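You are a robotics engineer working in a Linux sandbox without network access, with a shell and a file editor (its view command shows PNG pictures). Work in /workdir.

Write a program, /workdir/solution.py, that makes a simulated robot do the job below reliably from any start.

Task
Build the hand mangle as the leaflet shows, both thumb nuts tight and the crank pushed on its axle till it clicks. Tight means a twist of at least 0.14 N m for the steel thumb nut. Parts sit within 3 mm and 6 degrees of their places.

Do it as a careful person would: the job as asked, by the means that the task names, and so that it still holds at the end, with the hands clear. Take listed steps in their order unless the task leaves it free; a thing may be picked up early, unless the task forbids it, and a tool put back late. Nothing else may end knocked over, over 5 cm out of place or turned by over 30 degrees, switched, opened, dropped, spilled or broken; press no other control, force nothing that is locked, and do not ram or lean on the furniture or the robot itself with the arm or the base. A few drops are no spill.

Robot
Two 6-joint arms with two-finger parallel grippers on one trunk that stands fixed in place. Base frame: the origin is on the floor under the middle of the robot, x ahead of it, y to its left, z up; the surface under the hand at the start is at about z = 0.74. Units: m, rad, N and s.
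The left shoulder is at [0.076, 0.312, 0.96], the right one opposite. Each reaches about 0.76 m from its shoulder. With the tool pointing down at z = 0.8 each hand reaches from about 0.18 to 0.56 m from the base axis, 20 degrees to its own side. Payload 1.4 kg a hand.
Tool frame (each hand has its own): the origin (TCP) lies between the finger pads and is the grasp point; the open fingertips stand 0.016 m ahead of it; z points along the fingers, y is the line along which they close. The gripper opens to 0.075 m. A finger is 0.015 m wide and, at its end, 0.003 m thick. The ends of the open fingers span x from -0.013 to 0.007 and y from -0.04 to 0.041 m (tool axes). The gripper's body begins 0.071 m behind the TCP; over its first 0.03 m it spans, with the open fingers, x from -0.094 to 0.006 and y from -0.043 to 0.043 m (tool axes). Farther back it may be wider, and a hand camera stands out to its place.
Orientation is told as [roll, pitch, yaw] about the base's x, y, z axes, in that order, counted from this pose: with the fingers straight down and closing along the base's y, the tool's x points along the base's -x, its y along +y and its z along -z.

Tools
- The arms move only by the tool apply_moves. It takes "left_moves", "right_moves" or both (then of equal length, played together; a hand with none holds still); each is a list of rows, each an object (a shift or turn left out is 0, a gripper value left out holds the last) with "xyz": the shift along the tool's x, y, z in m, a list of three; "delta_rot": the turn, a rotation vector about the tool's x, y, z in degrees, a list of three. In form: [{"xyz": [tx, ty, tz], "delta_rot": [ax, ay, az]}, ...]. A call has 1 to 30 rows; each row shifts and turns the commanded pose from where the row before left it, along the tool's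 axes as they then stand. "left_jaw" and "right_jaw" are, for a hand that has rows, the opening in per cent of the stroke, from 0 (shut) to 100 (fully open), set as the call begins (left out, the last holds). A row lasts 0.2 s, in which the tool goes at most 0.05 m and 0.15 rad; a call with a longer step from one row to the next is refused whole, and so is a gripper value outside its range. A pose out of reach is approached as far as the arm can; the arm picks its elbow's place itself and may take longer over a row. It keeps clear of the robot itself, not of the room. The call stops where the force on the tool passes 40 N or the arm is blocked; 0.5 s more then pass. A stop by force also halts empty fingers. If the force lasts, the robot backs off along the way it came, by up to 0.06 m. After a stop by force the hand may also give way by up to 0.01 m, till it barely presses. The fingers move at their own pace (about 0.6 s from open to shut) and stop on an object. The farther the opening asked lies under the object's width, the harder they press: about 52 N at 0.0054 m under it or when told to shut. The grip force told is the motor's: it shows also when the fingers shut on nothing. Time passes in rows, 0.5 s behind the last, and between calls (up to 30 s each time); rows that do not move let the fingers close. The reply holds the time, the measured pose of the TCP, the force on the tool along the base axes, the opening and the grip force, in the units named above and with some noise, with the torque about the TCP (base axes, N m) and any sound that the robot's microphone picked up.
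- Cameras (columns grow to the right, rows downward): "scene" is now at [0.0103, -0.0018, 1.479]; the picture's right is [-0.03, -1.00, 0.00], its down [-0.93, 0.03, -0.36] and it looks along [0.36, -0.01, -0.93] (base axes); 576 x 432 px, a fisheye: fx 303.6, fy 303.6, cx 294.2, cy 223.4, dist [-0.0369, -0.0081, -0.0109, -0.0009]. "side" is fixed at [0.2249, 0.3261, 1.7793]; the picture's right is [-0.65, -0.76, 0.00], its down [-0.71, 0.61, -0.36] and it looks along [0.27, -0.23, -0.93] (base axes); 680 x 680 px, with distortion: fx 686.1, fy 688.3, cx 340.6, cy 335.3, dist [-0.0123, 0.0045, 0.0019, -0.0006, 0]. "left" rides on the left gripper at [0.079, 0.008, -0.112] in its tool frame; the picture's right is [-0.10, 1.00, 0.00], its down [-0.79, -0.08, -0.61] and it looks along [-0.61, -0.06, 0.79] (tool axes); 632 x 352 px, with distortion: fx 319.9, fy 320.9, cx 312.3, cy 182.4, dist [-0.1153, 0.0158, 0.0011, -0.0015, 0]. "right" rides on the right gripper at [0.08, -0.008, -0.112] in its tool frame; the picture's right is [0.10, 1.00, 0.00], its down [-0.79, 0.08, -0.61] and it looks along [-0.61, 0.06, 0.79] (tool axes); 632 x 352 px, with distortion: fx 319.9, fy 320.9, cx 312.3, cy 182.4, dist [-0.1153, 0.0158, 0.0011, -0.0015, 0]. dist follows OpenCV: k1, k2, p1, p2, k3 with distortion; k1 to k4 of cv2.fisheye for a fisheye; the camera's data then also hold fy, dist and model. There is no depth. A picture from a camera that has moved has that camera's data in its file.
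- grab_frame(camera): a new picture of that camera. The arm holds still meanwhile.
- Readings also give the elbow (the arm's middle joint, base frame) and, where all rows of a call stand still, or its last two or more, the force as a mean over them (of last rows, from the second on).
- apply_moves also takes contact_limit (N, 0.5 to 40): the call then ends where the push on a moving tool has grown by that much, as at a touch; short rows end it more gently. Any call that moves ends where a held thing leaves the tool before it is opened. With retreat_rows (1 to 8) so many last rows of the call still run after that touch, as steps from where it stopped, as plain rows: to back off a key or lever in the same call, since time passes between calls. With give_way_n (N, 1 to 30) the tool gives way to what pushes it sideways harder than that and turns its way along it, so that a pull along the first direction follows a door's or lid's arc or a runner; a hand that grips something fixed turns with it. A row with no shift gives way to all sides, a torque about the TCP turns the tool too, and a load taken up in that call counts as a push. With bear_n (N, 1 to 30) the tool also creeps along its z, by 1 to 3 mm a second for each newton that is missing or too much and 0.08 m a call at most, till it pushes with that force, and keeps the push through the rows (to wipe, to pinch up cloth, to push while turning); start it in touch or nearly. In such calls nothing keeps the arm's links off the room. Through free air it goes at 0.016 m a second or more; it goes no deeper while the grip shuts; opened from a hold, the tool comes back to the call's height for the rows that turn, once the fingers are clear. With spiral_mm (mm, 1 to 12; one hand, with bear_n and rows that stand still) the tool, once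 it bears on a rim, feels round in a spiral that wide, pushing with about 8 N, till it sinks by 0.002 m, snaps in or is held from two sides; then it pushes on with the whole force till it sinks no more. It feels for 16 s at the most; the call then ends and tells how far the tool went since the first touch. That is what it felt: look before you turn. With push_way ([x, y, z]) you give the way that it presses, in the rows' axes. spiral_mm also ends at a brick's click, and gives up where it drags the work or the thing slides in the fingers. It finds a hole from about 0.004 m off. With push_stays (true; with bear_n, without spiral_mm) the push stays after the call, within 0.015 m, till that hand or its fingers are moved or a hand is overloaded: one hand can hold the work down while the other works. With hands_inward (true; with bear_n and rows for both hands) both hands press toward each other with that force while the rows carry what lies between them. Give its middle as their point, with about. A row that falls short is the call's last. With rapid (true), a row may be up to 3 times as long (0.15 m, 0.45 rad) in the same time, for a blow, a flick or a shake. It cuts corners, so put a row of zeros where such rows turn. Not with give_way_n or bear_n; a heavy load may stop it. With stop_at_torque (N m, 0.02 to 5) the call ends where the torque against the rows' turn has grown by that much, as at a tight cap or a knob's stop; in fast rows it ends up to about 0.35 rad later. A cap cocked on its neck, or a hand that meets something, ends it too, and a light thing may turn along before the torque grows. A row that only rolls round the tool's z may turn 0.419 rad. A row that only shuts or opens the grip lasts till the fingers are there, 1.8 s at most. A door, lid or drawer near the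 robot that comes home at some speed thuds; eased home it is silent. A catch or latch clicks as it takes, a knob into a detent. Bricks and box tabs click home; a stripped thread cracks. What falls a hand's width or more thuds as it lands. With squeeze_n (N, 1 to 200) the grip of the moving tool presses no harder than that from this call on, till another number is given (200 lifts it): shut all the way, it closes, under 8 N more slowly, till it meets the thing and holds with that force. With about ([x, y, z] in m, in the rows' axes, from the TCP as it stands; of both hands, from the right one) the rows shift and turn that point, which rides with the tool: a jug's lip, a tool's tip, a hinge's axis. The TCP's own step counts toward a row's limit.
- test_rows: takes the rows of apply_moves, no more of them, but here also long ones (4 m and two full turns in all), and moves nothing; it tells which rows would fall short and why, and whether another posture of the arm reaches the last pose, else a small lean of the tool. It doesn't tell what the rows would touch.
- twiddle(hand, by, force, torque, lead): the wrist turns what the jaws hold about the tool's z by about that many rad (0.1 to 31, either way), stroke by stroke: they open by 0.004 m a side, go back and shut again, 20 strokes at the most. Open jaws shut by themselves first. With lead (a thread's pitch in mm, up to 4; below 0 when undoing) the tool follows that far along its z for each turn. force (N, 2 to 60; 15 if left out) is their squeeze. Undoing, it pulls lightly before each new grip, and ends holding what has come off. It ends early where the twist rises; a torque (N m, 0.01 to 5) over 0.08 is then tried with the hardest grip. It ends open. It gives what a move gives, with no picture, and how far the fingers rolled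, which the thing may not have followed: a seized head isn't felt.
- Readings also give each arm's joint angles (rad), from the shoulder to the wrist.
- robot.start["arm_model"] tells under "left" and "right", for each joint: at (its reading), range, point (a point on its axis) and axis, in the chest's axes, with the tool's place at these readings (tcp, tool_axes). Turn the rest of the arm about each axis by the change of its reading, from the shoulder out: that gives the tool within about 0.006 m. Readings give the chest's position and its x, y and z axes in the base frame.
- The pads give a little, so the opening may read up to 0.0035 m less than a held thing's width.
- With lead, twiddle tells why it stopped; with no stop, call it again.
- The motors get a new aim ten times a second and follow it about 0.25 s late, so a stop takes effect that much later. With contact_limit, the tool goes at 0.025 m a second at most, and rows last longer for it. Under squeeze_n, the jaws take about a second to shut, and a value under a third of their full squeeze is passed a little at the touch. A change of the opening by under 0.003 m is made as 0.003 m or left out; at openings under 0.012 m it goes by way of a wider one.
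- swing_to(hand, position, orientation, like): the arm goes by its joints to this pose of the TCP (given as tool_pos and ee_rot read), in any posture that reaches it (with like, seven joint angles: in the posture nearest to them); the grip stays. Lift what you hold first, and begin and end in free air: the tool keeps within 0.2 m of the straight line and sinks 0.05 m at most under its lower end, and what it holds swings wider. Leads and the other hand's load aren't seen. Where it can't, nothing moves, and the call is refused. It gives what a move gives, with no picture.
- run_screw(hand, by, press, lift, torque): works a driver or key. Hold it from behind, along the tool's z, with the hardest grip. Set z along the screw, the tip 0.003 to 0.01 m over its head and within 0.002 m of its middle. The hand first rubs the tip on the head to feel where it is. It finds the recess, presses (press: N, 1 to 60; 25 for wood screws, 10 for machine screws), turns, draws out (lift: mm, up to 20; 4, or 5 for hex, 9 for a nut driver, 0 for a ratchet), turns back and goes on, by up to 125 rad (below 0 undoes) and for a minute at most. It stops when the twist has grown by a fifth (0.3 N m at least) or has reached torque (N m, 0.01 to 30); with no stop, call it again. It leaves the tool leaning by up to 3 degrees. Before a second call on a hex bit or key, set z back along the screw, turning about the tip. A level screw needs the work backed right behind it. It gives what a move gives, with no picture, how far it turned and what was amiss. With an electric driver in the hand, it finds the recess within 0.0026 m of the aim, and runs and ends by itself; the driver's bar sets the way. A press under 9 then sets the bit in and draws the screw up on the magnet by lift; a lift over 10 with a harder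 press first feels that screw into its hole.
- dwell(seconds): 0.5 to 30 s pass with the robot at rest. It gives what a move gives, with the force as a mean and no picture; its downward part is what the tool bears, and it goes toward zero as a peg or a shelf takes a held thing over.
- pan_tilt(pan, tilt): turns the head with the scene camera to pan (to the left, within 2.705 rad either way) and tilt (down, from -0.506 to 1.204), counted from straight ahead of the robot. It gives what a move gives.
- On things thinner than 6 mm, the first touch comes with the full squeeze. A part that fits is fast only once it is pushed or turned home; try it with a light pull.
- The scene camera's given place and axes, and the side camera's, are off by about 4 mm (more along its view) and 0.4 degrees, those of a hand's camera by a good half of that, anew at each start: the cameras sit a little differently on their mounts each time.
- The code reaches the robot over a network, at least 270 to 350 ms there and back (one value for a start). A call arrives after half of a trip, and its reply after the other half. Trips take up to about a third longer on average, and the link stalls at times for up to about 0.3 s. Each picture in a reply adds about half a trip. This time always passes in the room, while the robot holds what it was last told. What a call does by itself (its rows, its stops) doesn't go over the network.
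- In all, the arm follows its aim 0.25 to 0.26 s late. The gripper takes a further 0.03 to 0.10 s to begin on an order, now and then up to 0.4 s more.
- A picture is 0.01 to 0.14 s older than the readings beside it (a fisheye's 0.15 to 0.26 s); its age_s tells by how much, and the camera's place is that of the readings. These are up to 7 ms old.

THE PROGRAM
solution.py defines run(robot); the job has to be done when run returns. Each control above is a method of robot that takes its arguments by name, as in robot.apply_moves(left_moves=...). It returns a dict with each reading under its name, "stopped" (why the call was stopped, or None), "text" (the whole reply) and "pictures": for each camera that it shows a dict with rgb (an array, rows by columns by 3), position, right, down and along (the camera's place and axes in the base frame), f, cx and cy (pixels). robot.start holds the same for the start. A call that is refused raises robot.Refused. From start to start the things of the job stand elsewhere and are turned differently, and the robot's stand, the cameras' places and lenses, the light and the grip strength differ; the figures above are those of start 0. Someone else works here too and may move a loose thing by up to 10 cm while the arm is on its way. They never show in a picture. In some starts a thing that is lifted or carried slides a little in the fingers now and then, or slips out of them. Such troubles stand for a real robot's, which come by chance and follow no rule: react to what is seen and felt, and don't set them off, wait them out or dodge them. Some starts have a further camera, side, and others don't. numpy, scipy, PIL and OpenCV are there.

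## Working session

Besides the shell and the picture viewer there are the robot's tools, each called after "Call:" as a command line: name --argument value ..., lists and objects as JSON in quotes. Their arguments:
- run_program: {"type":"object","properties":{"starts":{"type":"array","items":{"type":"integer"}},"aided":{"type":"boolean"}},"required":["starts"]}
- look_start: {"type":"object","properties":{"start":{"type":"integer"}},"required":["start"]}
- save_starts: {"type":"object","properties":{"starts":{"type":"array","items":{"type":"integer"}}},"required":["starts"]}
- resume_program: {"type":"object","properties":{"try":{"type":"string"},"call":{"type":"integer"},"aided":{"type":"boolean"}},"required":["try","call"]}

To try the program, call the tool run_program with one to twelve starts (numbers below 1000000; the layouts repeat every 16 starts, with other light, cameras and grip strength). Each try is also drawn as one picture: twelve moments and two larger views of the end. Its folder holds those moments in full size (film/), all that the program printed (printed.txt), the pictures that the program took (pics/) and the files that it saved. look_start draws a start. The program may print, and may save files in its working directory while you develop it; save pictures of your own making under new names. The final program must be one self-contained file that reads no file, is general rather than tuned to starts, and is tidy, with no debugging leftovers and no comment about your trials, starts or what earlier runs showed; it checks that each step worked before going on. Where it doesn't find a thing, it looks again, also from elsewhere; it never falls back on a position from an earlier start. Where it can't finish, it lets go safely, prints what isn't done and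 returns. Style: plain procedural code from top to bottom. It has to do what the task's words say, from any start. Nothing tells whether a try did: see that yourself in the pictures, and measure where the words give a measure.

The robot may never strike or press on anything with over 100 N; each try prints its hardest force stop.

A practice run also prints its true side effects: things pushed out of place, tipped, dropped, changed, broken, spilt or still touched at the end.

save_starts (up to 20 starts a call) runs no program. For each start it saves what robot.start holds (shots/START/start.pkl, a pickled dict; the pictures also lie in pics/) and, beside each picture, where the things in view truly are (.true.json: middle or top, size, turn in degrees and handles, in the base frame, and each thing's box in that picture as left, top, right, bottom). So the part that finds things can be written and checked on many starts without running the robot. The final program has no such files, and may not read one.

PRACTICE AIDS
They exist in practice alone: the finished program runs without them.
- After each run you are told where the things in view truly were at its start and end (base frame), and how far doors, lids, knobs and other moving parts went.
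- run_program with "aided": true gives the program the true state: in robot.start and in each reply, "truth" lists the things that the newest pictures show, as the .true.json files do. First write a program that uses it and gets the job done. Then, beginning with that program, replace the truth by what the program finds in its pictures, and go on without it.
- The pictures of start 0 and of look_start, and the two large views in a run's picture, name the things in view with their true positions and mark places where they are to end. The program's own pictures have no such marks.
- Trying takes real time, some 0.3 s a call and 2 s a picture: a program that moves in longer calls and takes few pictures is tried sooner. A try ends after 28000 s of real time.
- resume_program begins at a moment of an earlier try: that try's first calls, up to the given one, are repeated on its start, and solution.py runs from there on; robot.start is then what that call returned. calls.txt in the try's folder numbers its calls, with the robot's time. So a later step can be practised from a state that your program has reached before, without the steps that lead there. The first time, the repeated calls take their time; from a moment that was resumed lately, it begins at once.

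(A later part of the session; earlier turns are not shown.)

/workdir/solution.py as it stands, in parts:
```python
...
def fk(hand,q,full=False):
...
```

View /workdir/v/b.png

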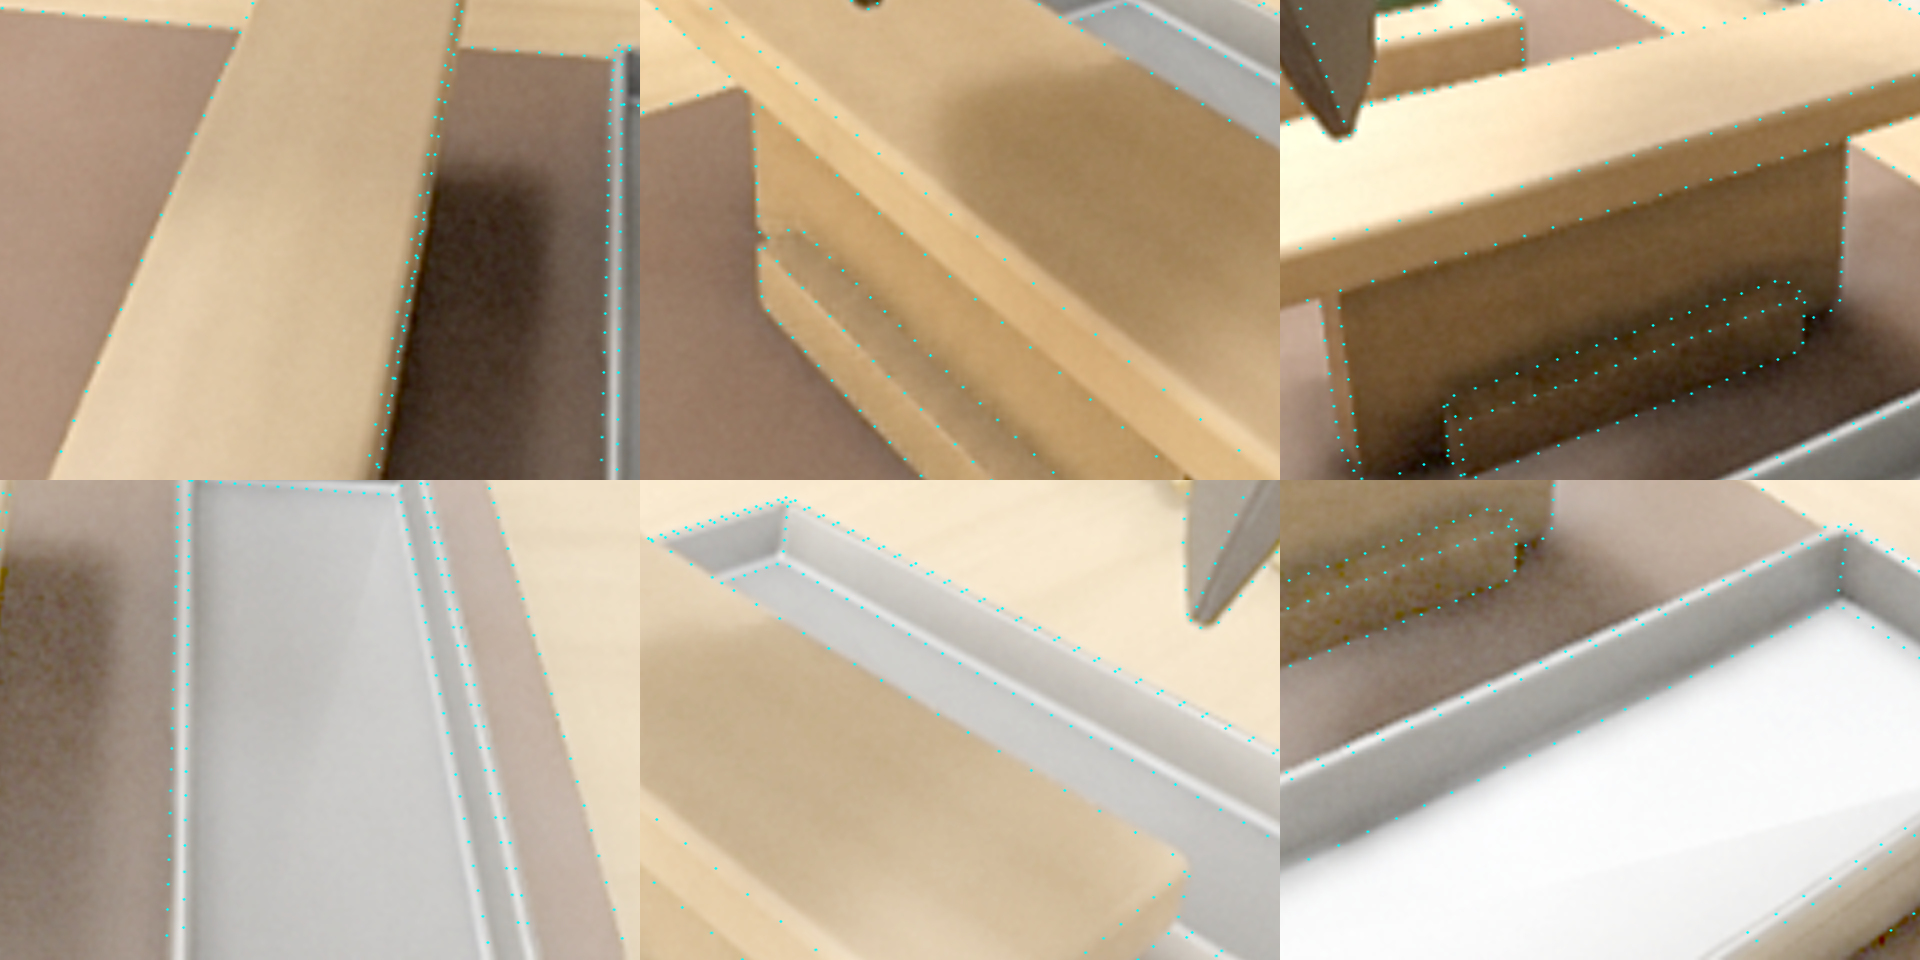

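View /workdir/v/a.png

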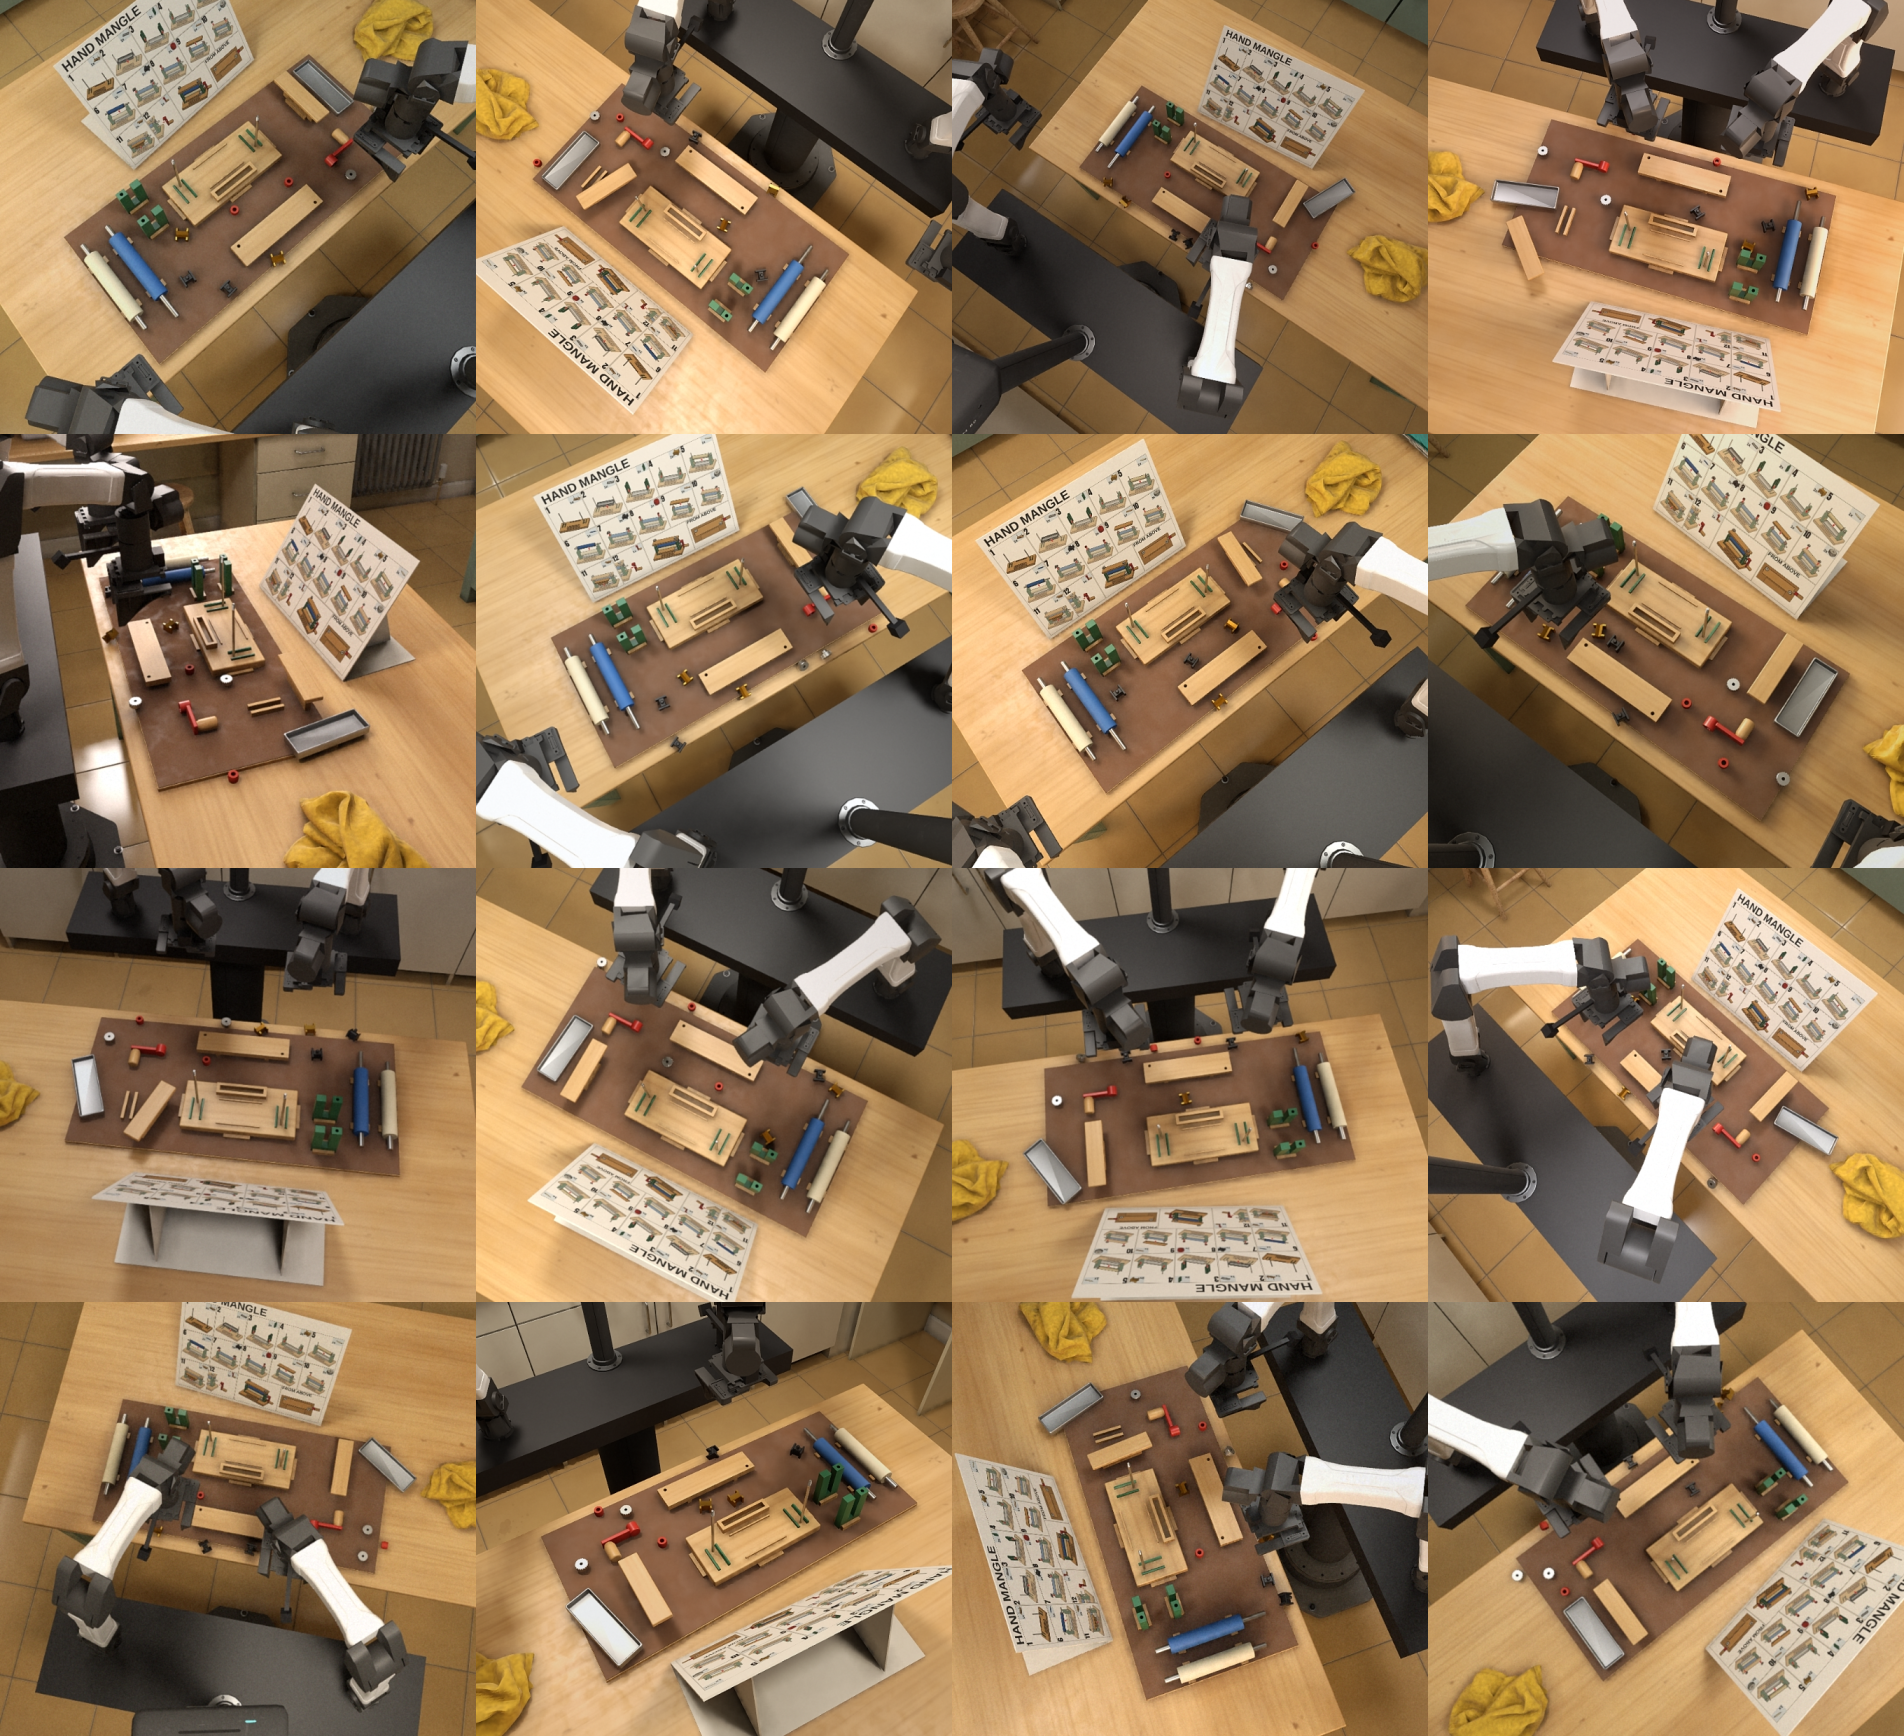

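```bash
cd /workdir
mkdir -p src; cat > src/a_geometry.py <<'E'
"""Builds the hand mangle.

Everything is reckoned in the frame of the work board: the origin lies on the board under the middle of the
mangle's base, x points away from the robot, y along the rollers, z up. Shapes are given in mm, poses in m.
"""
import itertools

import cv2
import numpy as np
from scipy.spatial import ConvexHull
from scipy.spatial.transform import Rotation

cv2.setNumThreads(1)
MM = 1e-3
DEG = np.pi / 180
EX, EY, EZ = np.eye(3)


# ---------------------------------------------------------------- poses (single or stacked)

def unit(v):
    return v / np.maximum(np.linalg.norm(v, axis=-1, keepdims=True), 1e-12)


def pose(R=np.eye(3), p=(0, 0, 0)):
    T = np.zeros(np.broadcast_shapes(np.shape(R)[:-2], np.shape(p)[:-1]) + (4, 4))
    T[..., :3, :3], T[..., :3, 3], T[..., 3, 3] = R, p, 1
    return T


def shift(p):
    return pose(p=p)


def at(x=0, y=0, z=0):
    return shift(np.array([x, y, z]) * MM)


def spin(v):
    v = np.array(v, float)
    return pose(Rotation.from_rotvec(v.reshape(-1, 3)).as_matrix().reshape(v.shape[:-1] + (3, 3)))


def turn(axis, angle):
    return spin(np.multiply.outer(angle, axis))


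def twist(x):
    return pose(spin(x[..., 3:])[..., :3, :3], x[..., :3])


def untwist(T):
    v = Rotation.from_matrix(T[..., :3, :3].reshape(-1, 3, 3)).as_rotvec()
    return np.concatenate([T[..., :3, 3], v.reshape(T.shape[:-2] + (3,))], -1)


def inv(T):
    R = np.swapaxes(T[..., :3, :3], -1, -2)
    return pose(R, -(R @ T[..., :3, 3:])[..., 0])


def move(T, P):
    P = np.asarray(P)
    if P.ndim == 1:
        return T[..., :3, :3] @ P + T[..., :3, 3]
    return P @ np.swapaxes(T[..., :3, :3], -1, -2) + T[..., None, :3, 3]


def adjoint(T):
    R, p = T[:3, :3], T[:3, 3]
    return np.block([[R, np.cross(p, R.T).T], [np.zeros((3, 3)), R]])


def bend(a, b):
    """The shortest turn that takes direction a into direction b."""
    axis = np.cross(a, b)
    return turn(unit(axis), np.arctan2(np.linalg.norm(axis), np.dot(a, b)))


def about(point, R):
    return shift(point) @ R @ shift(-np.asarray(point))


def grid(*axes):
    return np.stack(np.meshgrid(*axes, indexing='ij'), -1).reshape(-1, len(axes))


def products(*sets):
    out = np.eye(4)[None]
    for s in sets:
        out = (out[:, None] @ np.reshape(s, (1, -1, 4, 4))).reshape(-1, 4, 4)
    return out


def turns(axis, n):
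    return turn(axis, np.arange(n) * 2 * np.pi / n)


# ---------------------------------------------------------------- the arms' kinematics

SIDE = {'left': 1, 'right': -1}
OTHER = {'left': 'right', 'right': 'left'}
DOWN = turn(EY, np.pi)
Q_LOW = np.array([-2.583, -1.535, 0.035, -1.535, 0.035, -2.059])
Q_HIGH = np.array([3.019, 2.059, 3.054, 1.535, 3.106, 2.059])
FLANGE = at(166.3, 0, -44) @ turn(EY, np.pi / 2)


def chain(hand, q):
    """The frames of elbow, wrist and tool at the joint angles q, in the robot's base frame."""
    s = SIDE[hand]
    upper = at(60, 300 * s, 960) @ turn(EZ, -s * q[..., 0]) @ at(20) @ turn(EY, q[..., 1])
    elbow = upper @ at(z=264) @ turn(EY, q[..., 2] - np.pi / 2)
    wrist = elbow @ at(245, 0, 60) @ turn(EY, q[..., 3])
    return elbow, wrist, wrist @ at(74) @ turn(EZ, s * (q[..., 4] - np.pi / 2)) @ turn(EX, -s * q[..., 5]) @ FLANGE


def forward(hand, q):
    return chain(hand, q)[2]


def inverse(hand, T):
    """Joint angles for the tool poses T, and the room left to the nearest limit (rad; negative: out of reach)."""
    s = SIDE[hand]
    F = T @ inv(FLANGE)
    W = F[..., :3, 3] - [0.06, 0.3 * s, 0.96]
    swing = np.arctan2(W[..., 1], W[..., 0])
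    R = turn(EZ, -swing) @ F
    pitch, yaw = np.arctan2(-R[..., 2, 0], R[..., 0, 0]), np.arcsin(R[..., 1, 0].clip(-1, 1))
    roll = np.arctan2(-R[..., 1, 2], R[..., 1, 1])
    r, h = np.hypot(W[..., 0], W[..., 1]) - 0.02 - 0.074 * np.cos(pitch), W[..., 2] + 0.074 * np.sin(pitch)
    a, b = 0.264, np.hypot(0.245, 0.06)
    c = (r * r + h * h - a * a - b * b) / (2 * a * b)
    knee = np.arccos(c.clip(-1, 1))
    q1 = np.arctan2(r, h) - np.arctan2(b * np.sin(knee), a + b * np.cos(knee))
    q2 = knee + np.arctan2(0.06, 0.245)
    q = np.stack([-s * swing, q1, q2, pitch - q1 - q2 + np.pi / 2, np.pi / 2 + s * yaw, -s * roll], -1)
    return q, np.minimum(np.minimum(q - Q_LOW, Q_HIGH - q).min(-1), (0.97 - c) * 1.5)


def jacobian(hand, q, point=(0, 0, 0)):
    """How a point of the tool shifts and how the tool turns (base axes) with each joint."""
    T = forward(hand, np.asarray(q)[..., None, :] + np.eye(7, 6) * 1e-6) @ shift(point)
    D = T[..., :6, :, :] - T[..., 6:, :, :]
    S = D[..., :3, :3] @ np.swapaxes(T[..., 6:, :3, :3], -1, -2)
    return np.swapaxes(np.concatenate([D[..., :3, 3], S[..., [2, 0, 1], [1, 2, 0]]], -1), -1, -2) / 1e-6


E
cat > src/b_shapes.py <<'E'
# ---------------------------------------------------------------- shapes, made of convex pieces

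def hull(points, colour, blunt=0):
    """A convex piece. The edges of a blunt one are rounded and count for less in a picture."""
    V = np.array(points, float) * MM
    H = ConvexHull(V)
    planes, face = np.unique(H.equations.round(7) + 0., axis=0, return_inverse=True)
    edges = [(*V[np.delete(corners, k)], planes[face[i], :3], planes[face[j], :3])
             for i, corners in enumerate(H.simplices) for k, j in enumerate(H.neighbors[i])
             if i < j and planes[face[i], :3] @ planes[face[j], :3] < 0.9999]
    V = V[H.vertices]
    mid = (V.min(0) + V.max(0)) / 2
    return dict(V=V, planes=planes, edges=edges, colour=colour, blunt=blunt, faces=H.points[H.simplices],
                mid=mid, radius=np.linalg.norm(V - mid, axis=1).max())


def box(x, y, z, colour, blunt=0):
    return hull(grid(x, y, z), colour, blunt)


def circle(r, h, centre=(0, 0), axis=2, n=28):
    a = np.arange(n) * 2 * np.pi / n
    return np.roll(np.c_[centre[0] + r * np.cos(a), centre[1] + r * np.sin(a), np.full(n, h)], axis + 1, axis=1)


def rod(profile, colour, centre=(0, 0), axis=2):
    return hull(np.vstack([circle(r, h, centre, axis) for r, h in profile]), colour)


def outside(pieces, P):
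    """How far the points P lie outside the pieces, at least."""
    return np.min([(P @ c['planes'][:, :3].T + c['planes'][:, 3]).max(-1) for c in pieces], axis=0)


def shape(pieces, holes=(), step=3):
    """Pieces with points along their edges. A row of 'edges' holds place, direction, the two faces' normals,
    weight and sort: 0 a corner, 1 a crease, 2 the rim of a hole, 3 a line on a round surface."""
    rows = []
    for c in pieces:
        for a, b, m, n in c['edges']:
            length = np.linalg.norm(b - a)
            count = max(1, round(min(length / MM / step, 6 + length / MM / step / 2)))
            rows += [np.r_[a + (t + .5) / count * (b - a), (b - a) / length, m, n, 1 / (1 + c['blunt']),
                           3 * (m @ n > .93)] for t in range(count)]
    E = np.array(rows)
    out, side = unit(E[:, 6:9] + E[:, 9:12]), unit(E[:, 6:9] - E[:, 9:12])
    over, left, right = (outside(pieces, E[:, :3] + 2e-4 * d) < 0 for d in (out, side, -side))
    crease = over & (left != right) & (E[:, 13] == 0)
    E[crease, 13] = 1
    E = E[crease | ~(over | left | right)]
    for r, h, centre, axis, sign in holes:
        C = circle(r, h, centre, axis, 16) * MM
        normal, outward = np.eye(3)[axis] * sign, unit(C - C.mean(0))
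        E = np.vstack([E, np.c_[C, np.cross(normal, outward), np.tile(normal, (16, 1)), -outward, [[1, 2]] * 16]])
    V = np.vstack([c['V'] for c in pieces])
    mid = (V.min(0) + V.max(0)) / 2
    return dict(pieces=pieces, edges=E, V=V, mid=mid, radius=np.linalg.norm(V - mid, axis=1).max())


def skin(pieces, step):
    """Points all over the pieces' surfaces, about step mm apart."""
    P = [c['V'] for c in pieces]
    for corners in np.concatenate([c['faces'] for c in pieces]):
        n = int(np.linalg.norm(corners - np.roll(corners, 1, 0), axis=1).max() / MM / step * 2) + 1
        w = grid(np.arange(n + 1), np.arange(n + 1))
        w = w[w.sum(1) <= n] / n
        P.append(np.c_[w, 1 - w.sum(1)] @ corners)
    P = np.vstack(P)
    P = P[outside(pieces, P) > -1e-5]
    P = P[np.argsort(-np.linalg.norm(P - P.mean(0), axis=1))]
    return P[np.unique(np.floor(P / MM / step + .5), axis=0, return_index=True)[1]]


BOTH = (1, -1)
BOARD_X, BOARD_Y, TABLE_Z = (-249, 99), (-384.5, 361.3), -11
FRAME_JIGS, ROLLER_JIGS, APRON_JIG, BAR_JIG = (-20, 55), (341, 277), -255, (-190, -10)
STUD_X, STUD_Y, STUD_TOP, BASE_TOP, FRAME_TOP, SOCKET_X = 17.5, 97, 158, 22, 116, -55


def board_shape():
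    P = [box(BOARD_X, BOARD_Y, (TABLE_Z, 0), 'brown')]
    for s in BOTH:
        P += [box((x + 9 * s, x + 15.8 * s), (171, 219), (0, 12), 'wood') for x in FRAME_JIGS]
        P += [box((-65 + 52 * e, -65 + 68 * e), (y + 16.4 * s, y + 21.3 * s), (0, 8), 'wood')
              for y in ROLLER_JIGS for e in BOTH]
        P += [box((-15 + 61 * s, -15 + 68.6 * s), (-30, 30), (0, 7), 'wood'),
              box((-45, 15), (131.2 * s, 138.7 * s), (0, 7), 'wood'),
              box((-35, 35), (APRON_JIG + 6.6 * s, APRON_JIG + 13.4 * s), (0, 12.2), 'wood')]
    return shape(P, step=4)


def base_shape():
    P = [hull([(x + (i != 0) * b * (1 if x < 0 else -1), y - (i != 1) * b * np.sign(y), z + (i != 2) * b * (z < 1 or -1))
               for x, y, z in grid((-75, 45), (-130, 130), (0, BASE_TOP)) for i in range(3) for b in [0.]], 'wood', 9)]
    P = [box((-75, 44), (-129, 129), (0, BASE_TOP), 'wood', 9)]
    for s in BOTH:
        P += [hull([(x, STUD_Y * s + e * y, BASE_TOP + z) for x in (-27, 27)
                    for y, z in ((8.6, 0), (14, 0), (14, 6), (10.4, 6), (8.6, 3))], 'green', 1) for e in BOTH]
        P += [box((28.8 * s, 31.5 * s), (-50, 50), (BASE_TOP, 27), 'wood', 1),
              box((SOCKET_X + 6.7 * s, SOCKET_X + 12.9 * s), (-58, 58), (BASE_TOP, 36), 'wood'),
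              box((SOCKET_X - 6.7, SOCKET_X + 6.7), (50.7 * s, 58 * s), (BASE_TOP, 36), 'wood'),
              rod([(3, BASE_TOP), (3, STUD_TOP - 1), (2, STUD_TOP)], 'steel', (STUD_X * s, STUD_Y * s))]
    return shape(P)


def frame_shape():
    P = [box((7.2 * s, 28 * s), (-7.8, 7.8), (0, 94), 'green') for s in BOTH]
    return shape(P + [box((-7.2, 7.2), (-7.8, 7.8), (0, 22), 'green')], [(3.7, 94, (STUD_X, 0), 2, 1)], 2)


def bearing_shape(colour, upper):
    """An H of two flanges and a web with a V groove; the upper one is upside down and has a pin."""
    P = []
    cheek = ((13, 0), (9.8, 0), (8.5, 3), (8.5, 15.7), (9.8, 18.7), (13, 18.7))
    for s in BOTH:
        parts = [[(s * x, y, z) for y in (-13, 13) for x, z in ((0, 0), (5.3, 0), (6.6, 3), (6.6, 18.7), (0, 12.1))]]
        parts += [[(s * x, e * y, z) for y, z in cheek for x in (13, 6.6 if z else 5.3)] for e in BOTH]
        P += [hull([(x, y, 18.7 - z if upper else z) for x, y, z in part], colour) for part in parts]
    if upper:
        P.append(rod([(4, 18.7), (4, 25.7), (2.5, 27.7)], colour))
    return shape(P, step=1.5)


def roller_shape(colour, long_end):
    return shape([rod([(17, -83), (17, 83)], colour, axis=1)] +
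                 [rod([(6, 83 * s), (6, (end - 1.5) * s), (4.5, end * s)], 'steel', axis=1)
                  for s, end in ((1, 115), (-1, long_end))], step=2.5)


def pan_shape():
    P = [box((-26.2, 26.2), (-79.2, 79.2), (0, 1.5), 'steel')]
    for s in BOTH:
        P += [box((26.2 * s, 27.8 * s), (-80.8, 80.8), (0, 18), 'steel'),
              box((-26.2, 26.2), (79.2 * s, 80.8 * s), (0, 18), 'steel')]
    return shape(P)


def finger_shape(s):
    knuckle = [(x, s * y, -11) for x in (-26, 6.5) for y in (0, 7.5)]
    tip = [(x, s * y, 16) for x in (-6.5, 6.5) for y in (0, 2.8)]
    root = [(x, s * y, z) for x in (-72, 6.5) for y in (4.4, 25) for z in (-53, -62)]
    return shape([hull(tip + knuckle, 'black'), hull(knuckle + root, 'black', 3)])


def hand_pieces(s):
    return [box((-94, 8), (-48, 48), (-101, -64), 'black'), rod([(34, -101), (34, -140)], 'black', (-44, 0)),
            box((-86, -2), (-42, 42), (-205, -140), 'black'), box((-15, 72), (8 * s - 7, 8 * s + 7), (-134, -110), 'black'),
            box((70, 95), (8 * s - 12, 8 * s + 12), (-133, -107), 'black')]


SHAPES = dict(
    board=board_shape(), base=base_shape(), frame=frame_shape(), pan=pan_shape(),
    lower_bearing=bearing_shape('brass', False), upper_bearing=bearing_shape('black', True),
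    lower_roller=roller_shape('cream', 115), upper_roller=roller_shape('blue', 138),
    buffer=shape([rod([(8.9, 0), (10.1, 6), (10.1, 10), (8.9, 16)], 'red')],
                 [(4.6, 16, (0, 0), 2, 1), (4.6, 0, (0, 0), 2, -1)], 1.5),
    bar=shape([box((-27, 27), (-112, 112), (0, 14), 'wood')],
              [(3.8, 14, (STUD_X * s, STUD_Y * s), 2, 1) for s in BOTH]),
    nut=shape([rod([(6, 0), (6, 6)], 'steel'), rod([(12, 6), (12, 17)], 'steel')],
              [(3.3, 17, (0, 0), 2, 1), (3.3, 0, (0, 0), 2, -1)], 1.5),
    apron=shape([box((-6, 6), (-50, 50), (0, 47.5), 'wood'), box((-19.7, 19.7), (-74.7, 74.7), (47.5, 55.7), 'wood', 1)]),
    crank=shape([rod([(12, 0), (12, -21)], 'red', axis=1), box((-11.6, 11.6), (-18.4, -11.7), (-71.4, -9.6), 'red', 1),
                 rod([(12, -18.4), (12, -58), (10, -60)], 'wood', (-60, 0), 1)], [(7.6, 0, (0, 0), 1, 1)], 2))
FINGERS = {s: finger_shape(s) for s in BOTH}
PALM = shape(hand_pieces(1)[:1], step=50)


E
python - <<'E'
s=open('/workdir/src/b_shapes.py').read()
a=s.index("    P = [hull([(x + (i != 0)");b=s.index("    P = [box((-75, 44)")
open('/workdir/src/b_shapes.py','w').write(s[:a]+s[b:])
E
cat src/a_geometry.py src/b_shapes.py > /tmp/t.py; python - <<'E'
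import time,sys;t=time.time()
exec(open('/tmp/t.py').read());print(time.time()-t,{k:len(v['edges']) for k,v in SHAPES.items()})
sys.path.insert(0,'/workdir/dev');import kin
rng=np.random.default_rng(0)
for h in SIDE:
    q=np.array([.3,.5,1.5,.6,1.3,-.7])+rng.normal(0,.2,(5,6));T=forward(h,q)
    print(np.abs(T[0,:3,3]-kin.fk(h,q[0])[0]).max(),np.abs(T[0,:3,:3]-kin.fk(h,q[0])[1]).max(),np.abs(inverse(h,T)[0]-q).max(),inverse(h,T)[1])
print(jacobian('left',q[0]).round(2),len(skin(FINGERS[1]['pieces'][:1],4)),len(skin(FINGERS[1]['pieces'][1:],8)),len(skin(hand_pieces(1),12)))
E
```

```text
0.7711288928985596 {'board': 1548, 'base': 2956, 'frame': 400, 'pan': 438, 'lower_bearing': 408, 'upper_bearing': 688, 'lower_roller': 2100, 'upper_roller': 2240, 'buffer': 508, 'bar': 284, 'nut': 508, 'apron': 352, 'crank': 1025}
0.0 2.220446049250313e-16 8.881784197001252e-16 [0.91401998 0.80023709 0.65803068 0.66170731 0.78952521]
0.0 2.220446049250313e-16 6.661338147750939e-16 [0.82683088 0.63631377 0.99778456 1.09918736 0.79579146]
[[-0.06 -0.02 -0.26 -0.23  0.02 -0.03]
 [-0.47  0.    0.03  0.02  0.17 -0.03]
 [ 0.   -0.45 -0.34 -0.09 -0.01 -0.01]
 [ 0.    0.1   0.1   0.1   0.87 -0.45]
 [ 0.    1.    1.    1.   -0.09  0.27]
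 [-1.    0.    0.    0.    0.49  0.85]] 128 190 630
```

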